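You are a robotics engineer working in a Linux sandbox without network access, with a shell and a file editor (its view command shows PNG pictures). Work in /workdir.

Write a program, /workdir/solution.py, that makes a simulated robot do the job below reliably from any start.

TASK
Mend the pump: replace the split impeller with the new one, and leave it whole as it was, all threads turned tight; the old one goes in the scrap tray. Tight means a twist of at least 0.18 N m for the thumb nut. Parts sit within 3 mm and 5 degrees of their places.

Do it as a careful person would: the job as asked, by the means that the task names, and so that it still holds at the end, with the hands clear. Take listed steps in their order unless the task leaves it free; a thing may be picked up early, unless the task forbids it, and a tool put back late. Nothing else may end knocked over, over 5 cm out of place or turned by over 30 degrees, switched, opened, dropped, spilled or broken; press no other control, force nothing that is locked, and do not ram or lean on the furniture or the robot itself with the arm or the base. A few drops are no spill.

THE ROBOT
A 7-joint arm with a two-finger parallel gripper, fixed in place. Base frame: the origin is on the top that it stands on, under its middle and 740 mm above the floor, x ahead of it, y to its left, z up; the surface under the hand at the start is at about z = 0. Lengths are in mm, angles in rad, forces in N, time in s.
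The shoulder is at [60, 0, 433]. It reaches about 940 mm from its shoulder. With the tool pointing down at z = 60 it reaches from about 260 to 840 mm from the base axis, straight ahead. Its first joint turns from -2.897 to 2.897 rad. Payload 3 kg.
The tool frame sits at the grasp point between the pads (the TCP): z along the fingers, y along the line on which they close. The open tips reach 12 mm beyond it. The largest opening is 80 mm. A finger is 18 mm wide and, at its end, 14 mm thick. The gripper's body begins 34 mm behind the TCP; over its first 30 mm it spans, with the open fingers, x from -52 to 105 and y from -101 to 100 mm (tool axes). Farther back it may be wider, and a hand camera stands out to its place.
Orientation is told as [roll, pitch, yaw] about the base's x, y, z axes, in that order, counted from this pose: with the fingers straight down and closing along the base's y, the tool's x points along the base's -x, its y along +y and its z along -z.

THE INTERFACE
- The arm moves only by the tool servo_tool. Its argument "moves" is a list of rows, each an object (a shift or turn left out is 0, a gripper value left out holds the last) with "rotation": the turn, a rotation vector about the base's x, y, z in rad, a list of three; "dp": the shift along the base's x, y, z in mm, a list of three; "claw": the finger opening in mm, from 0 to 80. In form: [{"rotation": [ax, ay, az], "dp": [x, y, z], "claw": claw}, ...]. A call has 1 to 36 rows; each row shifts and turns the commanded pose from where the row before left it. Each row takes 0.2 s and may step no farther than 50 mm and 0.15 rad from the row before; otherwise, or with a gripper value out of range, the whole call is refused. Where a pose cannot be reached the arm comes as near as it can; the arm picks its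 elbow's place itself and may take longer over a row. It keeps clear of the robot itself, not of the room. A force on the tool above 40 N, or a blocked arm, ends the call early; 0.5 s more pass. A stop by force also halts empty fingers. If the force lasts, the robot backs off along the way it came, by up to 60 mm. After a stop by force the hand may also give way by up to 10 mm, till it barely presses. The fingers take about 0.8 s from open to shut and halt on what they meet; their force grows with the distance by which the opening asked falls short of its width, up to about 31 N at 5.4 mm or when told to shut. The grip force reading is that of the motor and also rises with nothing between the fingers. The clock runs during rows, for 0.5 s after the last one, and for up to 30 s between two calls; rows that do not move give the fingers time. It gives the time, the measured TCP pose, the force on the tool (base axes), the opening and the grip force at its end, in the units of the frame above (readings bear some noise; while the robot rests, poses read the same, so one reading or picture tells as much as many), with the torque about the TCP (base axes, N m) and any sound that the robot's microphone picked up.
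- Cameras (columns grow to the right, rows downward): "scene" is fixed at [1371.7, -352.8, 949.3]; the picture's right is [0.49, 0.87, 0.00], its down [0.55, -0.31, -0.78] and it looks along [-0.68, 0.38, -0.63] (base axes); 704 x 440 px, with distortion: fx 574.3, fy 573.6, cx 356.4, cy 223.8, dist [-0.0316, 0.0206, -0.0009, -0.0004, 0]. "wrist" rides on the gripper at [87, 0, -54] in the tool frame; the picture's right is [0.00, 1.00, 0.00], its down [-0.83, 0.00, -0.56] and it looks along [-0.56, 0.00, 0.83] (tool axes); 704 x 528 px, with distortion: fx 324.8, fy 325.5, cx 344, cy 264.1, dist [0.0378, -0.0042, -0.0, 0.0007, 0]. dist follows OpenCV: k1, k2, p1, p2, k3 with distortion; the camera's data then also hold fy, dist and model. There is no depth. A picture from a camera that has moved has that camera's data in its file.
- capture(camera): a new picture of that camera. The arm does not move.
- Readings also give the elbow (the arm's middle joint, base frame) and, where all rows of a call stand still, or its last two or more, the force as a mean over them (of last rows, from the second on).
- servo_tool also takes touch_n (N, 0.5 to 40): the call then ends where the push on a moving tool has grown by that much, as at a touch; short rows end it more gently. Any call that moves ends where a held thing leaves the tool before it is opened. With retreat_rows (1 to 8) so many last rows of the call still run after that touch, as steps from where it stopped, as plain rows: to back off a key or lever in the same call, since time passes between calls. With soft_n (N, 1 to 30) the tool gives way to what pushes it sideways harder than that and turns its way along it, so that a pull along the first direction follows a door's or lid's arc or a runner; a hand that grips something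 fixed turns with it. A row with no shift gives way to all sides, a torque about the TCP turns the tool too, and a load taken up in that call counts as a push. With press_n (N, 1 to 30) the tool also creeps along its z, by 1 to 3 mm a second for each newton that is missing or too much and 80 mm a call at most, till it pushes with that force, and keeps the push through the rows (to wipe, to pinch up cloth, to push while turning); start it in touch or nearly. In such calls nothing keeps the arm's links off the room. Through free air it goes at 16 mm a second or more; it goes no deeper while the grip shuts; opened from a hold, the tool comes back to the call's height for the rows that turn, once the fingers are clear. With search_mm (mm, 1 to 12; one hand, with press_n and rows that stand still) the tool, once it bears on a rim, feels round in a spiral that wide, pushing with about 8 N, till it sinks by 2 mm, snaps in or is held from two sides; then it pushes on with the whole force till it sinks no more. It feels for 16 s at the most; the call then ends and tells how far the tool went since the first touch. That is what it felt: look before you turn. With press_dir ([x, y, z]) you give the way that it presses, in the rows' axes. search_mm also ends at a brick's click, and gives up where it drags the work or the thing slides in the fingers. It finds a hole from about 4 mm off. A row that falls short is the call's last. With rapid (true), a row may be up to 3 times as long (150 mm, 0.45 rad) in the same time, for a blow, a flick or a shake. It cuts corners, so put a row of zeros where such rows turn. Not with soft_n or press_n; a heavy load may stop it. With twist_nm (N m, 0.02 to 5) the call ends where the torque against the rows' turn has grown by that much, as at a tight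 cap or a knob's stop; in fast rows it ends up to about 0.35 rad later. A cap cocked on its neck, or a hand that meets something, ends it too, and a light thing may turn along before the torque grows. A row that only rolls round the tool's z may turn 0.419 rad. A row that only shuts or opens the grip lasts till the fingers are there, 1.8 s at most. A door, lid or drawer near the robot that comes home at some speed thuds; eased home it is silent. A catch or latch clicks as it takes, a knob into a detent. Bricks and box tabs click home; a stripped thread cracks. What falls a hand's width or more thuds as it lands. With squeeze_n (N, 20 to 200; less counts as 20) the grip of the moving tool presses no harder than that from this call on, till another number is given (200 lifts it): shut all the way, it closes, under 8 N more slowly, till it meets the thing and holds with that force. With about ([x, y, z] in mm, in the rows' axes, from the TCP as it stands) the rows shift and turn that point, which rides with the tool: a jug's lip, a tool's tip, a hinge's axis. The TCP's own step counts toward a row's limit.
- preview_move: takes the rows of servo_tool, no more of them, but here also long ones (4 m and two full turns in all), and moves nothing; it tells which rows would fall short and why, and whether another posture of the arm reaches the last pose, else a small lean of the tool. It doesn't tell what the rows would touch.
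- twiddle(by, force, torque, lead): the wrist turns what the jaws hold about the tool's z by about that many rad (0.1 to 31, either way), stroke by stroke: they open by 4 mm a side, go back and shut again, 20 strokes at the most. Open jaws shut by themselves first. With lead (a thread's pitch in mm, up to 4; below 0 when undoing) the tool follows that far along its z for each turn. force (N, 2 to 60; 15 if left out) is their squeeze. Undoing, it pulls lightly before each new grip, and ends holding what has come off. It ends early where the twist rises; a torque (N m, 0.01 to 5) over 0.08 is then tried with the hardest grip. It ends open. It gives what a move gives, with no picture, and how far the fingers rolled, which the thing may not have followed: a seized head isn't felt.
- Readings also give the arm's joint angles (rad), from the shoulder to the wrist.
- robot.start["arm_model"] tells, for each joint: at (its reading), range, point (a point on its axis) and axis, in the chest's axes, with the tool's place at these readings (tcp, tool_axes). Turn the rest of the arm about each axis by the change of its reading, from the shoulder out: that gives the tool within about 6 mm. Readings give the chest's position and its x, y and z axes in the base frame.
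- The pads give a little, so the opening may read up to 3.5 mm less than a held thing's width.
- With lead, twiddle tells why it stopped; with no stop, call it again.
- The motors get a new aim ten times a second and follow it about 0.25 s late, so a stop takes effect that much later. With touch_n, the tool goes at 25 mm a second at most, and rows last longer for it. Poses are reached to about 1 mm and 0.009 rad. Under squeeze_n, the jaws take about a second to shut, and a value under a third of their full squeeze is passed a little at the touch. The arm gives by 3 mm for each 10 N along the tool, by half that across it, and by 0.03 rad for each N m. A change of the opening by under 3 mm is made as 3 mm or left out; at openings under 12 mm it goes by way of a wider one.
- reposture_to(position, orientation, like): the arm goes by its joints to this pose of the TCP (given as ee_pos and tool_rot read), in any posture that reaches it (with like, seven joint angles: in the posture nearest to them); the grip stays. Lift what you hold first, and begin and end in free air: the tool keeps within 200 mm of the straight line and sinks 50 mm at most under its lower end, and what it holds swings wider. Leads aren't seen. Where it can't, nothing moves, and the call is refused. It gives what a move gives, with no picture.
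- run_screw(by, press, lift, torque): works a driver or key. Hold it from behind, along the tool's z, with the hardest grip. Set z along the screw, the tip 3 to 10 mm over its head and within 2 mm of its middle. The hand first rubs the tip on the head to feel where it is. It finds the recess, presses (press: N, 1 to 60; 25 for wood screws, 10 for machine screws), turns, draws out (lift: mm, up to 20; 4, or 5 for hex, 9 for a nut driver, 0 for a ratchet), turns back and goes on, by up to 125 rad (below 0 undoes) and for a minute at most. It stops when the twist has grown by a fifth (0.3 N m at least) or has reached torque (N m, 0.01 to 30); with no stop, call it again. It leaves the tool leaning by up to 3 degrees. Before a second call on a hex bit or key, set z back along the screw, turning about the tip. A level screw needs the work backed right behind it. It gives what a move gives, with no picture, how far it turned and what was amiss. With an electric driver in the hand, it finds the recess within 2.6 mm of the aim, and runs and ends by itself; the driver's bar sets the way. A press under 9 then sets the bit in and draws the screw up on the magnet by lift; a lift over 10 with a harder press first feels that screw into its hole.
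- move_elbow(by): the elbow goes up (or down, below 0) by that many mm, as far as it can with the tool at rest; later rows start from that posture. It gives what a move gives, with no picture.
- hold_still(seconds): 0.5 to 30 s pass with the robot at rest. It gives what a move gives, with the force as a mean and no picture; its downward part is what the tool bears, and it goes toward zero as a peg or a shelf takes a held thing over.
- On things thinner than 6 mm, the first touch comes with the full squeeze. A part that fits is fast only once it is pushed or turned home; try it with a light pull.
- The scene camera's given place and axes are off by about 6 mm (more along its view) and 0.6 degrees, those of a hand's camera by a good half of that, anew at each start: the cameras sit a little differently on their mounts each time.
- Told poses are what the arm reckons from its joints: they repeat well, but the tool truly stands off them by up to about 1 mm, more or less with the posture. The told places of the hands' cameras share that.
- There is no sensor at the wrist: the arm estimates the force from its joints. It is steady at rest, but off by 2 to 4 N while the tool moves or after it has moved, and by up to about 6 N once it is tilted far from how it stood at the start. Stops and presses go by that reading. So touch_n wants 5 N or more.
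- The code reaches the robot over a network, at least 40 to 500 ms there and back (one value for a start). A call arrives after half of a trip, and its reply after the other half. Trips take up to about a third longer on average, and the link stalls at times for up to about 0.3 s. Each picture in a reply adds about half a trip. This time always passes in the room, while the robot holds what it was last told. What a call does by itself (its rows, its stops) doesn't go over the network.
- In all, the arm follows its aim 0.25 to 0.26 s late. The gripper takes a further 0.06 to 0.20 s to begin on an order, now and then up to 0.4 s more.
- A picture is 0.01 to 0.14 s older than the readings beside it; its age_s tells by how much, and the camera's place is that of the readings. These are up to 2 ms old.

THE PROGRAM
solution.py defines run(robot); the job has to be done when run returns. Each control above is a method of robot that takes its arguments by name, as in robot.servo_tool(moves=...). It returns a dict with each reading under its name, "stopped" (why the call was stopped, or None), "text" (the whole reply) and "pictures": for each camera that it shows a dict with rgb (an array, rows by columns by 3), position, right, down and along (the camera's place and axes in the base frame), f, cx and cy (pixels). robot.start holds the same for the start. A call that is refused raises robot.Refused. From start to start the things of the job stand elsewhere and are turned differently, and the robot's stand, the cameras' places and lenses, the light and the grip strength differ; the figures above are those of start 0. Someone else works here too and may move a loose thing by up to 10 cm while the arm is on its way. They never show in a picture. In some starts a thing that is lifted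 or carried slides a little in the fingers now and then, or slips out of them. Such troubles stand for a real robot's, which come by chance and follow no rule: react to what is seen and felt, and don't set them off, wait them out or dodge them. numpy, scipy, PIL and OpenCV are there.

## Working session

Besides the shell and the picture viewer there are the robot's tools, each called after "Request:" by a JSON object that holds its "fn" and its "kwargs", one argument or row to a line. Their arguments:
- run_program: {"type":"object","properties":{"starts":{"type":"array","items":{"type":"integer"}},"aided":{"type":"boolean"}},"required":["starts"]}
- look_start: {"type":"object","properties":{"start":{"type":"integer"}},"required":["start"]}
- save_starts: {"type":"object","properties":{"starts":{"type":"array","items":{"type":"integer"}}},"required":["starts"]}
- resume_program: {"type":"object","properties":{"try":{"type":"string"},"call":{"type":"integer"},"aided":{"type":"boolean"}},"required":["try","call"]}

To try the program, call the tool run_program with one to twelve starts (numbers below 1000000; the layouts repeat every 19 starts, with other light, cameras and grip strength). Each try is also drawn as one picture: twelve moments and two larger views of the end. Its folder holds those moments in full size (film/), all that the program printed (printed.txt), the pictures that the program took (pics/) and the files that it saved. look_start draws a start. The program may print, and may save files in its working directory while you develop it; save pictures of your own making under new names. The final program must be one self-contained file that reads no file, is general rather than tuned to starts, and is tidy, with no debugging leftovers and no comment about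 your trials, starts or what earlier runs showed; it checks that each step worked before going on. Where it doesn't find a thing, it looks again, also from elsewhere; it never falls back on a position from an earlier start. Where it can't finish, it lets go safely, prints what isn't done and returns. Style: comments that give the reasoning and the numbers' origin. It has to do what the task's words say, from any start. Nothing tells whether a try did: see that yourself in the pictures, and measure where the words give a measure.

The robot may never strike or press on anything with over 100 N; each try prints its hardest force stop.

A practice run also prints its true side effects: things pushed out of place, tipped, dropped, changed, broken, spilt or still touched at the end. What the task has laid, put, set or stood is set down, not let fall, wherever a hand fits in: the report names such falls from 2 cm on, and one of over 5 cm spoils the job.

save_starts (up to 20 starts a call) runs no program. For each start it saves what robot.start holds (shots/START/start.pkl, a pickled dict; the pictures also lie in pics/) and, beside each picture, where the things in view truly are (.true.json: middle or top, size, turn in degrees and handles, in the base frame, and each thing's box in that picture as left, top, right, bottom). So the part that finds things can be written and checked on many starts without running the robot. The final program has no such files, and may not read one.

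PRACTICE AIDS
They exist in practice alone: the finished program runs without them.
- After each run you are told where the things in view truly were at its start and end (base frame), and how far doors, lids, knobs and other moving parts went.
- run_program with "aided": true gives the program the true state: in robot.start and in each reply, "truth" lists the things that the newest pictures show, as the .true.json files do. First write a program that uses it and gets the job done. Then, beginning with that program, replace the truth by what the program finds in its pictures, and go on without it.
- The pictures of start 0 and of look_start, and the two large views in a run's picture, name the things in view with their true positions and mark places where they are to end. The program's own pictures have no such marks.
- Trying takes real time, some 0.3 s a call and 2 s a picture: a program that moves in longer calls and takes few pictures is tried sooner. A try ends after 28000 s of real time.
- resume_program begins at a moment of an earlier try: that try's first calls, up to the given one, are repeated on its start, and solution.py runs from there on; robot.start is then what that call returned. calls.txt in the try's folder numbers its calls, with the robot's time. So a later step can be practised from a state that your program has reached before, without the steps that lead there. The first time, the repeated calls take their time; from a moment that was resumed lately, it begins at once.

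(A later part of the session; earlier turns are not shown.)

```bash
cd /workdir && sed -n 1595,1808p solution.py; sed -n 808,836p solution.py; sed -n 260,530p runs/053_start1043/calls.txt | awk '{printf "%s:%s:%s ", $1,$2,substr($4,1,4)}'
```

```text
            self.check_grip(part)
            if is_down:
                return self.check_home(part, seat, self.let_go(part))
            arm.feel(raised(self.pump @ seat, part.entry + 7) @ inverse(self.in_hand), stride=4, touch=16)
        raise Trouble(f'the {part.name} does not go home')

    # ---- threads

    def hand_at_nut(self, nut, lift, twist):
        """The tool on the nut's stud, with the nut `lift` above its seat."""
        seat = self.pump @ nut.seat
        return tool_at(*bearing(seat[:3, 3]), seat[2, 3] + lift + nut.head[0], twist)

    def swing(self, nut):
        """The two twists between which the hand swings at this nut: half a turn, or less if room is short."""
        points, twists = self.obstacles(nut), TWIST_MIDDLE + np.arange(-11, 12) * 0.2
        rooms = np.array([self.room_at(self.hand_at_nut(nut, 0, twist), nut.head[1], points) for twist in twists])
        for steps in (16, 12, 8, 5):
            k = max(range(len(twists) - steps),
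                    key=lambda k: rooms[k:k + steps + 1].min() - 0.1 * abs(twists[k] + 0.1 * steps - TWIST_MIDDLE))
            if rooms[k:k + steps + 1].min() > CRAMPED:
                return twists[k], twists[k + steps]
        raise Trouble('there is no room to turn the thumb nut')

    def reach_nut(self, nut, twist):
        """Bring the open fingers round a nut on its stud. Returns how far it is above its seat."""
        lift = max(self.off_seat(nut)[2, 3], 0)
        self.reach(nut, lambda: Grasp(inverse(nut.pose) @ self.hand_at_nut(nut, lift, twist), nut.head[1]))
        return lift

    def stroke(self, nut, lift, start, end):
        """Open, swing to `start`, take hold and turn to `end`, following the thread. Returns the nut's new lift."""
        arm, travel, height = self.arm, (end - start) * LEAD, np.clip(lift, 0, THREAD)
        twist = twist_of(arm.tool)
        if abs(start - twist) > 0.1:
            arm.roll(start - twist, first=[{'claw': self.width + SPARE}])
        arm.roll(end - start, travel, rows_along([arm.tool, self.hand_at_nut(nut, height, start)]) + [{'claw': 0}])
        self.check_grip(nut)
        nut.pose = raised(self.pump @ nut.seat, np.clip(lift + travel, 0, THREAD))
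        return lift + travel

    def unscrew(self, nut):
        """Turn the nut off its stud and lift it. A light pull shows whether it is free."""
        arm, (start, end) = self.arm, self.swing(nut)
        lift = self.reach_nut(nut, start)
        while lift < 3 * THREAD:
            lift = self.stroke(nut, lift, start, end)
            if lift > THREAD + 0.2 * PITCH:
                before = arm.tool
                if arm.feel(raised(before, 6), stride=2) < 2:
                    self.held, self.in_hand = nut, inverse(self.hand_at_nut(nut, THREAD, end)) @ nut.pose
                    arm.feel(raised(arm.tool, 8), stride=4, touch=16)
                    return self.check_grip(nut)
                arm.feel(before)  # back down before the fingers open, in case it was free after all
        raise Trouble('the thumb nut does not come off')

    def screw_on(self, nut):
        """Start the held nut on its stud, turning it about its own axis under a light push, and tighten it."""
        arm, (end, start) = self.arm, self.swing(nut)
        yaw = yaw_of(inverse(self.pump @ nut.seat) @ self.hand_at_nut(nut, 0, start) @ self.in_hand)
        seat = nut.seat @ upright(yaw=yaw)
        self.offer(nut, seat)
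        if not arm.sink(raised(self.pump @ seat, THREAD - 2) @ inverse(self.in_hand), stride=2):
            raise Trouble('the thumb nut does not go onto its stud')
        self.check_grip(nut)
        axis = apply(arm.tool @ self.in_hand, (0, 0, nut.head[0])) - arm.tool[:3, 3]
        arm.roll(end - twist_of(arm.tool), step=0.14, press_n=7, about=list(axis))
        self.check_grip(nut)
        nut.pose, self.held = arm.tool @ self.in_hand, None
        self.tighten(nut, THREAD + (end - start) * LEAD)

    def tighten(self, nut, lift):
        """Run the nut between the fingers down from `lift` above its seat, and turn it tight.

        Near the seat it goes in steps of 0.15 rad, with a torque reading after each: for a quarter turn past
        the seat at least, and till the mean of the last eight passes TIGHT (one alone scatters by 0.1 N m).
        From the seat on, the torque rises by 0.4 N m a rad till the pads slip on the knob, at about 0.4 N m,
        which spares the thread. (A stop by twist_nm would let the hand spring back and undo the nut a little.)"""
        arm, (end, start) = self.arm, self.swing(nut)
        arm.grip(self.width + SPARE)
        arm.trim(self.hand_at_nut(nut, lift, twist_of(arm.tool)))
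        idle, torques, step = arm.idle_torque(), [], 0.15
        while lift > (start - end) * LEAD:
            lift = self.stroke(nut, lift, start, end)
        lift = self.stroke(nut, lift, start, start - step)
        while lift > -PITCH / 4 or np.mean(torques[-8:]) < TIGHT:
            if lift < -3 * PITCH:
                raise Trouble('the thumb nut does not get tight')
            if twist_of(arm.tool) < end + step:
                lift = self.stroke(nut, lift, start, start - step)
            arm.roll(-step)
            lift -= step * LEAD
            torques.append(arm.torque - idle)
        self.check_grip(nut)
        arm.grip(self.width + SPARE)
        arm.rise(HOVER)
        self.check_home(nut, nut.seat, [self.look()])
        print(f'A thumb nut is tight, at {np.mean(torques[-8:]):.2f} N m.')


# --------------------------------------------------------------------------
# The job
# --------------------------------------------------------------------------

class Job(Hands):
    """Each step starts from how things stand, so after a mishap it can simply be tried again."""

    slipped = None  # the part that last fell out of the fingers

    def take(self, part, goals=()):
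        if self.held is part:
            return
        off = self.off_seat(part)
        if part in self.nuts and np.hypot(*off[:2, 3]) < 3 and abs(off[2, 3]) < THREAD + 1:
            self.unscrew(part)
        else:
            self.pick(part, goals)

    def take_off(self, part):
        if self.held is part or self.is_on_pump(part):
            self.take(part)
            self.park(part)

    def throw_out(self, part):
        """If it has slipped and fallen into the tray, one try is made to take it up and set it down properly."""
        slipped, self.slipped = self.slipped, None
        if part in (self.held, slipped) or not self.is_in_tray(part):
            self.take(part)
            self.scrap(part)

    def put_on(self, part):
        """A part that is still held after a mishap, or could only be had with the
        hand pitched, is first set down where there is room to take it straight."""
        if self.held is part:
            self.park(part)
        if self.is_home(part):
            if part in self.nuts:
                self.tighten(part, self.reach_nut(part, self.swing(part)[1]))
            return
        for _ in range(6):
            self.unwind()
            self.take(part, [] if part in self.nuts else self.seats(part))
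            if lean_of(self.in_hand) < 5 * DEG:
                if part in self.nuts:
                    return self.screw_on(part)
                goal = self.choose_goal([self.seats(part)])
                if goal is not None:
                    return self.seat(part, inverse(self.pump) @ goal)
            self.park(part)
        raise DeadEnd(f'the {part.name} cannot be held so that it fits')

    def back_off(self, part):
        """After a mishap: get clear. Unless the part is still in the hand, it has to be looked for."""
        arm = self.arm
        if self.held and not self.holds():
            part.pose, self.held, self.slipped = arm.tool @ self.in_hand, None, part
        if not self.held:
            part.lost = True
            if arm.opening > 5:  # the fingers may be round something
                arm.grip(max(arm.opening, self.width + SPARE))
        arm.feel(kept_out(backed(arm.tool, np.clip(LOW - arm.tool[2, 3], 1, 70))), stride=5, touch=20)

    def persist(self, step, part):
        for tries_left in reversed(range(12)):
            try:
                if part.lost:
                    self.search(part)
                self.unwind()
                return step(part)
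            except Trouble as trouble:
                self.back_off(part)
                if not tries_left or isinstance(trouble, DeadEnd):
                    raise
                print(f'Trying again, because {trouble}.')

    def inspect(self):
        """A last look at the pump, from all round."""
        views = self.look_round(self.pump[:3, 3], 215)
        for part in [self.chamber, self.cover] + self.nuts:
            self.check_home(part, part.seat, views)

    def leave(self):
        """Put down what is still held, and take the hand well clear."""
        try:
            if self.held:
                self.park(self.held)
        finally:
            self.arm.rise(max(300 - self.arm.tool[2, 3], 0))

    def mend(self):
        """The steps of the leaflet, in its order."""
        steps = ([('find the pump, the new impeller and the tray', self.survey)]
                 + [(f'take off the {part.name}', self.persist, self.take_off, part)
                    for part in self.nuts + [self.cover, self.chamber]]
                 + [('put the split impeller in the tray', self.persist, self.throw_out, self.old)]
                 + [(f'fit the {part.name}', self.persist, self.put_on, part)
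                    for part in [self.new, self.chamber, self.cover] + self.nuts]
                 + [('see that the pump is whole', self.inspect)])
        for k, (_, step, *arguments) in enumerate(steps):
            try:
                step(*arguments)
            except Trouble as trouble:
                print(f'Stopped, because {trouble}. Not done:', '; '.join(name for name, *_ in steps[k:]))
                return
        print('The pump is mended.')


def run(robot):
    job = Job(robot)
    job.mend()
    try:
        job.leave()
    except Trouble as trouble:
        print(f'Not done: put down the last part, because {trouble}')
        on the pin's tip: then the hand feels round for the bore with a light push. Returns whether it got down."""
        if self.feel(goal, **options) < 4:
            return True
        self.run([STILL] * 5, press_n=8, search_mm=3)
        is_down = self.tool[2, 3] < goal[2, 3] + 4
        self.run([{'dp': [0, 0, 2.4]}])  # what the arm has given under that push
        return is_down

    def idle_torque(self):
        """What the torque about the vertical reads with nothing on the hand: up to 0.3 N m either way."""
        return self.robot.hold_still(seconds=2)['moment'][2]

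    def grip(self, opening):
        self.run([{'claw': opening}])

    def roll(self, angle, rise=0.0, first=(), step=0.4, **options):
        """After the rows `first`, turn the hand about the vertical. A row that only rolls may turn 0.419 rad."""
        n = max(1, int(np.ceil(abs(angle) / step)))
        stopped = self.run(list(first) + [{'rotation': [0, 0, angle / n], 'dp': [0, 0, rise / n]}] * n, **options)
        if stopped:
            raise Trouble(f'the hand was stopped in turning ({stopped})')


# --------------------------------------------------------------------------
# What is where
# --------------------------------------------------------------------------

Grasp = namedtuple('Grasp', 'pose width')  # the tool's pose in a part's frame, and the part's width there
SPARE = 17.0  # the fingers open this much wider than what they take
260:547.5:serv 261:550.6:serv 262:553.6:serv 263:557.0:serv 264:560.0:serv 265:563.2:serv 266:564.7:serv 267:565.5:serv 268:566.3:serv 269:567.0:serv 270:567.8:serv 271:568.6:serv 272:569.4:serv 273:570.1:serv 274:570.9:serv 275:571.6:serv 276:572.4:serv 277:573.2:serv 278:573.9:serv 279:574.7:serv 280:575.5:serv 281:576.2:serv 282:577.0:serv 283:577.8:serv 284:578.5:serv 285:579.3:serv 286:580.1:serv 287:582.8:serv 288:584.4:serv 289:585.2:serv 290:585.9:serv 291:586.7:serv 292:587.5:serv 293:588.2:serv 294:589.0:serv 295:589.8:serv 296:590.5:serv 297:591.3:serv 298:592.1:serv 299:592.8:serv 300:593.6:serv 301:594.4:serv 302:595.1:serv 303:595.9:serv 304:596.7:serv 305:597.4:serv 306:598.2:serv 307:599.0:serv 308:599.8:serv 309:602.5:serv 310:604.1:serv 311:605.0:serv 312:605.8:serv 313:606.7:serv 314:607.4:serv 315:608.2:serv 316:609.0:serv 317:609.8:serv 318:610.5:serv 319:611.3:serv 320:612.1:serv 321:612.9:serv 322:613.7:serv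 323:614.5:serv 324:615.2:serv 325:616.0:serv 326:616.8:serv 327:617.5:serv 328:618.3:serv 329:619.1:serv 330:619.8:serv 331:623.5:serv 332:625.0:serv 333:625.8:serv 334:626.5:serv 335:627.3:serv 336:628.1:serv 337:628.8:serv 338:629.6:serv 339:630.4:serv 340:631.1:serv 341:631.9:serv 342:632.7:serv 343:633.7:serv 344:634.5:serv 345:635.2:serv 346:636.0:serv 347:636.8:serv 348:637.5:serv 349:638.3:serv 350:639.1:serv 351:639.8:serv 352:640.6:serv 353:643.6:serv 354:645.2:serv 355:645.9:serv 356:646.7:serv 357:647.5:serv 358:648.2:serv 359:649.0:serv 360:649.8:serv 361:650.5:serv 362:651.3:serv 363:652.1:serv 364:652.8:serv 365:653.6:serv 366:654.4:serv 367:655.1:serv 368:655.9:serv 369:656.7:serv 370:657.4:serv 371:658.2:serv 372:659.0:serv 373:659.7:serv 374:660.5:serv 375:663.7:serv 376:665.0:serv 377:665.8:serv 378:666.6:serv 379:667.4:serv 380:668.1:serv 381:668.9:serv 382:669.7:serv 383:670.4:serv 384:671.2:serv 385:672.0:serv 386:672.7:serv 387:673.5:serv 388:674.2:serv 389:675.0:serv 390:675.8:serv 391:676.6:serv 392:677.3:serv 393:678.1:serv 394:678.9:serv 395:679.6:serv 396:680.4:serv 397:683.8:serv 398:685.2:serv 399:685.9:serv 400:686.7:serv 401:687.5:serv 402:688.3:serv 403:689.1:serv 404:689.9:serv 405:690.6:serv 406:691.4:serv 407:692.2:serv 408:692.9:serv 409:693.7:serv 410:694.5:serv 411:695.2:serv 412:696.0:serv 413:696.8:serv 414:697.5:serv 415:698.9:serv 416:701.5:serv 417:706.6:serv 418:706.7:capt 419:711.1:serv 420:711.2:capt 421:715.6:serv 422:715.7:capt 423:720.1:serv 424:720.1:capt 425:732.1:serv 426:735.2:serv 427:735.2:capt 428:736.6:serv 429:737.8:serv 430:739.9:serv 431:740.0:capt 432:741.3:serv 433:742.6:serv 434:743.8:serv 435:745.0:serv 436:747.5:hold 437:748.9:serv 438:749.6:serv 439:750.4:serv 440:751.2:serv 441:752.0:serv 442:752.7:serv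 443:753.5:serv 444:754.2:serv 445:755.0:serv 446:755.8:serv 447:756.5:serv 448:757.3:serv 449:758.1:serv 450:758.8:serv 451:759.6:serv 452:760.4:serv 453:761.1:serv 454:761.9:serv 455:762.7:serv 456:763.5:serv 457:764.2:serv 458:767.8:serv 459:769.4:serv 460:770.2:serv 461:771.0:serv 462:771.8:serv 463:772.6:serv 464:773.3:serv 465:774.1:serv 466:774.9:serv 467:775.6:serv 468:776.5:serv 469:777.3:serv 470:778.0:serv 471:778.8:serv 472:779.6:serv 473:780.3:serv 474:781.1:serv 475:781.9:serv 476:782.6:serv 477:783.5:serv 478:784.3:serv 479:785.0:serv 480:788.6:serv 481:790.2:serv 482:791.0:serv 483:791.7:serv 484:792.5:serv 485:793.3:serv 486:794.0:serv 487:794.8:serv 488:795.7:serv 489:796.4:serv 490:797.2:serv 491:798.0:serv 492:798.7:serv 493:799.5:serv 494:800.3:serv 495:801.0:serv 496:801.8:serv 497:802.6:serv 498:803.3:serv 499:804.1:serv 500:804.9:serv 501:805.6:serv 502:808.8:serv 503:810.2:serv 504:810.9:serv 505:811.7:serv 506:812.5:serv 507:813.2:serv 508:814.0:serv 509:814.9:serv 510:815.6:serv 511:816.4:serv 512:817.2:serv 513:817.9:serv 514:818.7:serv 515:819.5:serv 516:820.2:serv 517:821.0:serv 518:821.8:serv 519:822.5:serv 520:823.3:serv 521:824.1:serv 522:825.5:serv 523:826.8:serv 524:826.9:capt 525:828.1:serv 526:833.2:serv 527:833.3:capt 528:834.6:serv 529:836.7:serv 530:836.8:capt 
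```

```bash
cd /workdir && cat dev/torq2.py; cat dev/yawq.py; cat dev/mkresume.py; grep -n "TIGHT\b" solution.py | head; sed -n 739,760p solution.py
```

```text
import re,sys,glob,cv2
import numpy as np
fs=sorted(f for p in sys.argv[1:] for f in glob.glob(f'/workdir/runs/{p}*/log.txt'))
tiles=[]; ALL=[]
for f in fs:
    on=False
    for l in open(f):
        if re.match(r' *tighten\(', l): on=True; T=[]; idle=None; S=[]
        if on:
            m=re.search(r' Mz (-?[\d.]+)', l)
            if m and 'hold_still' in l: idle=float(m.group(1))
            elif m and idle is not None and ' w 2' in l:
                if re.match(r' *>\d+  1 ', l): T.append(float(m.group(1))-idle)
                else: S.append((len(T), float(m.group(1))-idle))
            if 'check_home' in l:
                on=False; im=np.full((190,220,3),255,np.uint8); xy=lambda a,b:(int(10+a*6),int(145-b*190))
                cv2.line(im,xy(0,0),xy(34,0),(0,0,0)); cv2.line(im,xy(0,.18),xy(34,.18),(0,160,0))
                cv2.polylines(im,[np.array([xy(a,b) for a,b in enumerate(T)])],False,(200,0,0))
                for a,b in S: cv2.circle(im,xy(a-.5,b),2,(0,0,255),-1)
                cv2.putText(im,f.split('/')[-2][9:]+f' idle {idle}',(3,12),0,.4,(0,0,0)); cv2.rectangle(im,(0,0),(219,189),(128,)*3); tiles.append(im); ALL.append(T[:26])
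tiles=tiles[:24]; tiles+=[tiles[0]*0]*(-len(tiles)%6)
cv2.imwrite('/workdir/dev/m.png',np.vstack([np.hstack(tiles[k:k+6]) for k in range(0,len(tiles),6)]))
A=np.array([a for a in ALL if len(a)==26]); np.set_printoptions(precision=2,suppress=True,linewidth=200); print(A.mean(0)); print(A.std(0)); print(np.sort(A[:,-8:].mean(1)-A[:,:8].mean(1)))
import re,sys,glob
import numpy as np
for f in sorted(glob.glob(f'/workdir/runs/{sys.argv[1]}*/log.txt')):
    Y=[]; on=False
    for l in open(f):
        if re.match(r' *tighten\(', l): on=True; Y=[]; idle=None
        if not on: continue
        if 'hold_still' in l: idle=float(re.search(r' Mz (-?[\d.]+)', l).group(1))
        m=re.match(r' *YAW (\S+) Mz (\S+)', l)
        if m: Y.append((float(m.group(1)), float(m.group(2))-idle))
        m=re.search(r'LOOK.*thumb nut.*yaw (\S+)', l)
        if m and Y:
            y=np.degrees(np.unwrap(np.radians([a for a,_ in Y]+[float(m.group(1))])))
            print(f.split('/')[-2][9:], len(Y), 'dyaw', ' '.join(f'{-d:.0f}' for d in np.diff(y)[8:]), '| Mz', ' '.join(f'{100*b:.0f}' for _,b in Y[9:])); on=False
"""mkresume.py run n 'statements' : solution.py that restores the state of LOOK n and runs statements with job."""
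import sys, zlib, base64, re
exec(open('/workdir/dev/state.py').read())
run_, n = sys.argv[1], int(sys.argv[2]); job = job_at(run_, n)
st = dict(mount=job.mount, wood=job.wood, pump=job.pump, leaflet=job.leaflet, bare=job.bare, top=job.top, crowding=job.crowding.astype(np.float32), fixed=job.fixed.astype(np.float32), in_hand=job.in_hand)
st = dict(st=st, things=[(t.pose, t.lost) for t in job.things], held=job.things.index(job.held) if job.held else None)
blob = base64.b64encode(zlib.compress(pickle.dumps(st))).decode()
src = ''.join(open(f).read() for f in sorted(glob.glob('/workdir/src/*.py')))
src += f'''
import zlib, base64
def _run(robot):
    job = Job(robot); d = pickle.loads(zlib.decompress(base64.b64decode({blob!r})))
    job.__dict__.update(d['st'])
    for t, (p, l) in zip(job.things, d['things']): t.pose, t.lost = p, l
    job.held = None if d['held'] is None else job.things[d['held']]
    if job.held: job.width = job.held.head[1]
    exec({sys.argv[3]!r}, globals(), dict(job=job, arm=job.arm, robot=robot))
'''
open('/workdir/solution.py', 'w').write(src)
print(re.search(rf'LOOK {n} \(call (\d+)\)', open(f'/workdir/runs/{run_}/log.txt').read()).group(0), len(src))
1247:TIGHT = 0.2  # N m: the 0.18 asked for, and the error of the idle reading
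1670:        the seat at least, and till the mean of the last eight passes TIGHT (one alone scatters by 0.1 N m).
1680:        while lift > -PITCH / 4 or np.mean(torques[-8:]) < TIGHT:
class Arm:
    def __init__(self, robot):
        self.robot = robot
        self.read(robot.start)

    def read(self, reply):
        turn = Rotation.from_euler('xyz', reply['tool_rot']).as_rotvec()
        self.tool = pose(reply['ee_pos'], turn) @ FINGERS_DOWN
        self.opening, self.torque, self.joints = reply['grip_width'], reply['moment'][2], reply['joint angles']

    def run(self, rows, **options):
        """Send rows, 36 a call. Returns why they were stopped, or None."""
        for k in range(0, len(rows), 36):
            try:
                reply = self.robot.servo_tool(moves=rows[k:k + 36], **options)
            except self.robot.Refused as refusal:
                raise Trouble(f'a move was refused ({refusal})')
            self.read(reply)
            if reply['stopped']:
                return reply['stopped']
        return None
```

```bash
cd /workdir && cat > solution.py <<'EOF'
import numpy as np
def run(robot):
    def nuts(r):
        return [{k: v for k, v in t.items() if k in ('name', 'middle', 'top', 'turn')} for t in r.get('truth', []) if 'nut' in str(t.get('name'))]
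    def show(tag, r):
        print(tag, 'Mz', r['moment'][2], 'w', r['grip_width'], 'F', r['grasp_force'], 'yaw', r['tool_rot'][2], 'j7', r['joint angles'][6], 'Fz', r['contact_force'][2])
    s = robot.start
    print(s['text']); print(s.get('truth'))
    w = s['grip_width']
    show('start', s)
    show('held', robot.hold_still(seconds=2))
    show('open', robot.servo_tool(moves=[{'claw': w + 17}]))
    show('idle', robot.hold_still(seconds=2))
    r = robot.capture(camera='wrist'); print(r.get('truth'))
    def roll(a): return robot.servo_tool(moves=[{'rotation': [0, 0, a]}])
    robot.servo_tool(moves=[{'rotation': [0, 0, 0.4]}] * 4)
    T = [roll(-0.15)['moment'][2] for _ in range(10)]
    print('free cw', T, np.mean(T))
    show('idle', robot.hold_still(seconds=2))
    robot.servo_tool(moves=[{'rotation': [0, 0, 0.375]}] * 4)
    show('shut', robot.servo_tool(moves=[{'claw': 0}]))
    T = [roll(-0.15)['moment'][2] for _ in range(10)]
    print('gripped cw', T, np.mean(T[2:]))
    show('held', robot.hold_still(seconds=2))
    r = robot.capture(camera='wrist'); print(nuts(r))
    T = []
    for k in range(16):
        T.append(roll(0.1)['moment'][2])
        r = robot.capture(camera='wrist'); print('undo', k, T[-1], nuts(r))
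EOF
```

```text
(no output)
```

Request:
{"fn": "resume_program", "kwargs": {
  "try": "053_start1043",
  "call": 521,
  "aided": true
}}

```text
start 1043: the program ran to its end; ended at 870 s after 62 calls; force stops 0; side effects: drain nut0 is still touched; picture: runs/054_start1043/film.png
truly, at the start (base frame, mm): new impeller middle [266.0, 586.0, 11.0], turned 76.0 degrees; pump chamber middle [155.0, 457.0, 83.0], turned 90.0 degrees; inlet cover middle [155.0, 450.0, 106.0], turned 90.0 degrees; thumb nut middle [127.0, 478.0, 118.0], turned 90.0 degrees; thumb nut middle [183.0, 422.0, 118.0], turned 90.0 degrees; split impeller middle [155.0, 450.0, 84.0], turned 90.0 degrees; scrap tray top [95.0, 700.0, 4.0], turned 90.0 degrees; purple cotton reel middle [405.0, 630.0, 28.0], turned 89.0 degrees; green cotton reel middle [485.0, 270.0, 28.0], turned 87.0 degrees; pump leaflet middle [-75.0, 547.0, 133.0], turned 91.0 degrees; scrap tray middle [95.0, 700.0, 15.0], turned 90.0 degrees
truly, at the end (base frame, mm): pump chamber middle [155.0, 457.0, 83.0], turned 90.0 degrees; inlet cover middle [154.0, 450.0, 106.0], turned 90.0 degrees; thumb nut middle [127.0, 478.0, 118.0], turned -47.0 degrees; thumb nut middle [294.0, 357.0, 16.0], turned -57.0 degrees; split impeller middle [93.0, 698.0, 15.0], turned 139.0 degrees; scrap tray top [95.0, 700.0, 4.0], turned 90.0 degrees; pump leaflet middle [-75.0, 547.0, 133.0], turned 91.0 degrees; scrap tray middle [95.0, 700.0, 15.0], turned 90.0 degrees; purple cotton reel middle [405.0, 630.0, 28.0], turned 89.0 degrees; green cotton reel middle [485.0, 270.0, 28.0], turned 87.0 degrees
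: [154.0, 450.0, 106.0], 'size': [74.0, 74.0, 21.0], 'yaw': 90.0, 'tilt': 0, 'foot_top_z': [96.0, 117.0]}, {'name': 'thumb nut', 'centre': [127.0, 478.0, 118.0], 'size': [26.0, 26.0, 32.0], 'yaw': -48.0, 'tilt': 0, 'foot_top_z': [102.0, 134.0]}, {'name': 'thumb nut', 'centre': [294.0, 357.0, 16.0], 'size': [26.0, 26.0, 32.0], 'yaw': -57.0, 'tilt': 0, 'foot_top_z': [0.0, 32.0]}, {'name': 'split impeller', 'centre': [93.0, 698.0, 15.0], 'size': [36.0, 36.0, 22.0], 'yaw': 139.0, 'tilt': 0, 'foot_top_z': [4.0, 26.0]}, {'name': 'scrap tray', 'top': [95.0, 700.0, 4.0], 'size': [116.0, 86.0], 'yaw': 90.0}, {'name': 'pump leaflet', 'centre': [-75.0, 547.0, 133.0], 'size': [420.0, 193.0, 265.0], 'yaw': 91.0, 'tilt': 0, 'foot_top_z': [0.0, 265.0]}, {'name': 'scrap tray', 'centre': [95.0, 700.0, 15.0], 'size': [130.0, 100.0, 30.0], 'yaw': 90.0, 'tilt': 0, 'foot_top_z': [0.0, 30.0]}, {'name': 'purple cotton reel', 'centre': [405.0, 630.0, 28.0], 'size': [30.0, 30.0, 55.0], 'yaw': 89.0, 'tilt': 0, 'foot_top_z': [0.0, 55.0]}, {'name': 'green cotton reel', 'centre': [485.0, 270.0, 28.0], 'size': [30.0, 30.0, 55.0], 'yaw': 87.0, 'tilt': 0, 'foot_top_z': [0.0, 55.0]}]
free cw [-0.07, 0.0, -0.06, -0.03, 0.0, -0.16, -0.04, 0.14, 0.09, -0.07] -0.02
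idle Mz -0.08 w 41.8 F 0.0 yaw 1.26 j7 0.188 Fz -0.2
shut Mz 0.07 w 24.8 F 41.4 yaw 2.765 j7 -1.035 Fz -1.2
gripped cw [0.14, 0.34, 0.25, 0.0, 0.43, 0.2, -0.03, 0.48, 0.1, 0.27] 0.2125
held Mz 0.07 w 24.8 F 41.9 yaw 1.264 j7 0.166 Fz -5.2
[{'name': 'thumb nut'}, {'name': 'thumb nut'}]
undo 0 -0.38 [{'name': 'thumb nut'}, {'name': 'thumb nut'}]
undo 1 -0.15 [{'name': 'thumb nut'}, {'name': 'thumb nut'}]
undo 2 -0.22 [{'name': 'thumb nut'}, {'name': 'thumb nut'}]
undo 3 -0.08 [{'name': 'thumb nut'}, {'name': 'thumb nut'}]
undo 4 -0.21 [{'name': 'thumb nut'}, {'name': 'thumb nut'}]
undo 5 -0.14 [{'name': 'thumb nut'}, {'name': 'thumb nut'}]
undo 6 -0.26 [{'name': 'thumb nut'}, {'name': 'thumb nut'}]
undo 7 -0.04 [{'name': 'thumb nut'}, {'name': 'thumb nut'}]
undo 8 -0.15 [{'name': 'thumb nut'}, {'name': 'thumb nut'}]
undo 9 -0.25 [{'name': 'thumb nut'}, {'name': 'thumb nut'}]
undo 10 -0.34 [{'name': 'thumb nut'}, {'name': 'thumb nut'}]
undo 11 -0.17 [{'name': 'thumb nut'}, {'name': 'thumb nut'}]
undo 12 -0.15 [{'name': 'thumb nut'}, {'name': 'thumb nut'}]
undo 13 -0.32 [{'name': 'thumb nut'}, {'name': 'thumb nut'}]
undo 14 -0.2 [{'name': 'thumb nut'}, {'name': 'thumb nut'}]
undo 15 -0.16 [{'name': 'thumb nut'}, {'name': 'thumb nut'}]
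```

```bash
cd /workdir && cp solution.py dev/exp_nut.py && cp final_v9.py solution.py && cut -c1-400 runs/054_start1043/printed.txt | head -30
```

```text
time: 824.1
ee_pos: [126.8, 476.8, 130.9]
tool_rot: [-0.002, -0.004, 1.168]
contact_force: [-3.7, -4.8, 7.7]
moment: [-0.1, -0.12, 0.42]
grip_width: 24.8
grasp_force: 41.8
joint angles: [1.468, 0.438, -0.028, 2.426, 0.035, 0.276, 0.239]
elbow: [84.1, 206.9, 684.1]
joints allow a turn about the tool's z of: [2.269, -4.712]
chest position: [-0.0, 0.0, 433.0]
chest axes: [[1.0, 0.0, 0.0001], [0.0, 1.0, 0.0], [-0.0001, 0.0, 1.0]]
[{'name': 'new impeller', 'centre': [155.0, 450.0, 84.0], 'size': [36.0, 36.0, 22.0], 'yaw': 90.0, 'tilt': 0, 'foot_top_z': [73.0, 95.0]}, {'name': 'pump chamber', 'centre': [154.0, 457.0, 83.0], 'size': [87.0, 74.0, 26.0], 'yaw': 90.0, 'tilt': 0, 'foot_top_z': [70.0, 96.0]}, {'name': 'inlet cover', 'centre': [154.0, 450.0, 106.0], 'size': [74.0, 74.0, 21.0], 'yaw': 90.0, 'tilt': 0, 'foot_top_z': 
start Mz 0.42 w 24.8 F 41.8 yaw 1.168 j7 0.239 Fz 7.7
held Mz 0.14 w 24.8 F 42.2 yaw 1.16 j7 0.246 Fz -1.0
open Mz 0.0 w 41.8 F 0.1 yaw 1.159 j7 0.246 Fz -0.8
idle Mz 0.01 w 41.8 F 0.1 yaw 1.16 j7 0.246 Fz -0.8
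[{'name': 'new impeller', 'centre': [155.0, 450.0, 84.0], 'size': [36.0, 36.0, 22.0], 'yaw': 90.0, 'tilt': 0, 'foot_top_z': [73.0, 95.0]}, {'name': 'pump chamber', 'centre': [154.0, 457.0, 83.0], 'size': [87.0, 74.0, 26.0], 'yaw': 90.0, 'tilt': 0, 'foot_top_z': [70.0, 96.0]}, {'name': 'inlet cover', 'centre': [154.0, 450.0, 106.0], 'size': [74.0, 74.0, 21.0], 'yaw': 90.0, 'tilt': 0, 'foot_top_z': 
free cw [-0.07, 0.0, -0.06, -0.03, 0.0, -0.16, -0.04, 0.14, 0.09, -0.07] -0.02
idle Mz -0.08 w 41.8 F 0.0 yaw 1.26 j7 0.188 Fz -0.2
shut Mz 0.07 w 24.8 F 41.4 yaw 2.765 j7 -1.035 Fz -1.2
gripped cw [0.14, 0.34, 0.25, 0.0, 0.43, 0.2, -0.03, 0.48, 0.1, 0.27] 0.2125
held Mz 0.07 w 24.8 F 41.9 yaw 1.264 j7 0.166 Fz -5.2
[{'name': 'thumb nut'}, {'name': 'thumb nut'}]
undo 0 -0.38 [{'name': 'thumb nut'}, {'name': 'thumb nut'}]
undo 1 -0.15 [{'name': 'thumb nut'}, {'name': 'thumb nut'}]
undo 2 -0.22 [{'name': 'thumb nut'}, {'name': 'thumb nut'}]
undo 3 -0.08 [{'name': 'thumb nut'}, {'name': 'thumb nut'}]
undo 4 -0.21 [{'name': 'thumb nut'}, {'name': 'thumb nut'}]
undo 5 -0.14 [{'name': 'thumb nut'}, {'name': 'thumb nut'}]
```

```bash
cd /workdir && cat > solution.py <<'EOF'
import numpy as np
def run(robot):
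    def yaw():
        r = robot.capture(camera='wrist')
        return [t['yaw'] for t in r['truth'] if 'nut' in t['name'] and abs(t['centre'][0] - 127) < 5]
    def roll(a, n=1): return robot.servo_tool(moves=[{'rotation': [0, 0, a]}] * n)['moment'][2]
    def grip(w): return robot.servo_tool(moves=[{'claw': w}])
    print('start', yaw())
    grip(42); roll(0.4, 5); grip(0)
    print('fast cw', roll(-0.4, 5), yaw())
    grip(42); roll(0.4, 5); grip(0)
    print('fast cw', roll(-0.4, 5), yaw())
    print('fast ccw', roll(0.4, 3), yaw())
    print('fast ccw', roll(0.4, 3), yaw())
    grip(42); roll(-0.4, 6); grip(0)
    print('fast ccw', roll(0.4, 6), yaw())
    for k in range(18):
        print('cw', k, roll(-0.15), yaw())
    grip(42); roll(0.4, 6); grip(0)
    for k in range(18):
        print('cw', k, roll(-0.15), yaw())
    grip(42); roll(0.4, 6); grip(0)
    for k in range(12):
        print('cw', k, roll(-0.15), yaw())
    grip(42); roll(0.4, 5); grip(0)
    print('fast cw', roll(-0.4, 5), yaw())
    grip(42)
    print('open', yaw())
EOF
```

```text
(no output)
```

Request:
{"fn": "resume_program", "kwargs": {
  "try": "053_start1043",
  "call": 521,
  "aided": true
}}

```text
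start 1043: the program ran to its end; ended at 904 s after 129 calls; force stops 0; side effects: none; picture: runs/055_start1043/film.png
truly, at the start (base frame, mm): new impeller middle [266.0, 586.0, 11.0], turned 76.0 degrees; pump chamber middle [155.0, 457.0, 83.0], turned 90.0 degrees; inlet cover middle [155.0, 450.0, 106.0], turned 90.0 degrees; thumb nut middle [127.0, 478.0, 118.0], turned 90.0 degrees; thumb nut middle [183.0, 422.0, 118.0], turned 90.0 degrees; split impeller middle [155.0, 450.0, 84.0], turned 90.0 degrees; scrap tray top [95.0, 700.0, 4.0], turned 90.0 degrees; purple cotton reel middle [405.0, 630.0, 28.0], turned 89.0 degrees; green cotton reel middle [485.0, 270.0, 28.0], turned 87.0 degrees; pump leaflet middle [-75.0, 547.0, 133.0], turned 91.0 degrees; scrap tray middle [95.0, 700.0, 15.0], turned 90.0 degrees
truly, at the end (base frame, mm): pump chamber middle [154.0, 457.0, 83.0], turned 90.0 degrees; inlet cover middle [154.0, 450.0, 106.0], turned 90.0 degrees; thumb nut middle [127.0, 478.0, 118.0], turned -50.0 degrees; thumb nut middle [294.0, 357.0, 16.0], turned -57.0 degrees; split impeller middle [93.0, 698.0, 15.0], turned 139.0 degrees; scrap tray top [95.0, 700.0, 4.0], turned 90.0 degrees; pump leaflet middle [-75.0, 547.0, 133.0], turned 91.0 degrees; scrap tray middle [95.0, 700.0, 15.0], turned 90.0 degrees; purple cotton reel middle [405.0, 630.0, 28.0], turned 89.0 degrees; green cotton reel middle [485.0, 270.0, 28.0], turned 87.0 degrees
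start [-48.0]
fast cw 0.18 [-48.0]
fast cw 0.18 [-49.0]
fast ccw -0.4 [-48.0]
fast ccw -0.16 [-48.0]
fast ccw -0.19 [-47.0]
cw 0 0.19 [-47.0]
cw 1 0.35 [-47.0]
cw 2 0.23 [-47.0]
cw 3 0.09 [-47.0]
cw 4 0.49 [-47.0]
cw 5 0.33 [-47.0]
cw 6 0.16 [-48.0]
cw 7 0.3 [-48.0]
cw 8 0.1 [-48.0]
cw 9 0.31 [-48.0]
cw 10 0.22 [-48.0]
cw 11 0.05 [-48.0]
cw 12 0.4 [-48.0]
cw 13 0.12 [-48.0]
cw 14 0.34 [-48.0]
cw 15 0.1 [-48.0]
cw 16 0.13 [-48.0]
cw 17 0.28 [-48.0]
cw 0 0.23 [-48.0]
cw 1 0.25 [-48.0]
cw 2 0.41 [-48.0]
cw 3 0.15 [-48.0]
cw 4 0.28 [-48.0]
cw 5 0.26 [-49.0]
cw 6 0.23 [-49.0]
cw 7 0.18 [-49.0]
cw 8 0.27 [-49.0]
cw 9 0.14 [-49.0]
cw 10 0.42 [-49.0]
cw 11 0.22 [-49.0]
cw 12 0.08 [-49.0]
cw 13 0.33 [-49.0]
cw 14 0.21 [-49.0]
cw 15 0.27 [-49.0]
cw 16 0.13 [-49.0]
cw 17 0.15 [-49.0]
cw 0 0.37 [-49.0]
cw 1 0.34 [-49.0]
cw 2 0.16 [-49.0]
cw 3 0.39 [-49.0]
cw 4 0.02 [-50.0]
cw 5 0.14 [-50.0]
cw 6 0.33 [-50.0]
cw 7 0.03 [-50.0]
cw 8 0.54 [-50.0]
cw 9 0.31 [-50.0]
cw 10 0.13 [-50.0]
cw 11 0.38 [-50.0]
fast cw 0.3 [-50.0]
open [-50.0]
```

```bash
cd /workdir && cp solution.py dev/exp_nut2.py && cp final_v9.py solution.py && cat runs/055_start1043/printed.txt
```

```text
start [-48.0]
fast cw 0.18 [-48.0]
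fast cw 0.18 [-49.0]
fast ccw -0.4 [-48.0]
fast ccw -0.16 [-48.0]
fast ccw -0.19 [-47.0]
cw 0 0.19 [-47.0]
cw 1 0.35 [-47.0]
cw 2 0.23 [-47.0]
cw 3 0.09 [-47.0]
cw 4 0.49 [-47.0]
cw 5 0.33 [-47.0]
cw 6 0.16 [-48.0]
cw 7 0.3 [-48.0]
cw 8 0.1 [-48.0]
cw 9 0.31 [-48.0]
cw 10 0.22 [-48.0]
cw 11 0.05 [-48.0]
cw 12 0.4 [-48.0]
cw 13 0.12 [-48.0]
cw 14 0.34 [-48.0]
cw 15 0.1 [-48.0]
cw 16 0.13 [-48.0]
cw 17 0.28 [-48.0]
cw 0 0.23 [-48.0]
cw 1 0.25 [-48.0]
cw 2 0.41 [-48.0]
cw 3 0.15 [-48.0]
cw 4 0.28 [-48.0]
cw 5 0.26 [-49.0]
cw 6 0.23 [-49.0]
cw 7 0.18 [-49.0]
cw 8 0.27 [-49.0]
cw 9 0.14 [-49.0]
cw 10 0.42 [-49.0]
cw 11 0.22 [-49.0]
cw 12 0.08 [-49.0]
cw 13 0.33 [-49.0]
cw 14 0.21 [-49.0]
cw 15 0.27 [-49.0]
cw 16 0.13 [-49.0]
cw 17 0.15 [-49.0]
cw 0 0.37 [-49.0]
cw 1 0.34 [-49.0]
cw 2 0.16 [-49.0]
cw 3 0.39 [-49.0]
cw 4 0.02 [-50.0]
cw 5 0.14 [-50.0]
cw 6 0.33 [-50.0]
cw 7 0.03 [-50.0]
cw 8 0.54 [-50.0]
cw 9 0.31 [-50.0]
cw 10 0.13 [-50.0]
cw 11 0.38 [-50.0]
fast cw 0.3 [-50.0]
open [-50.0]
```

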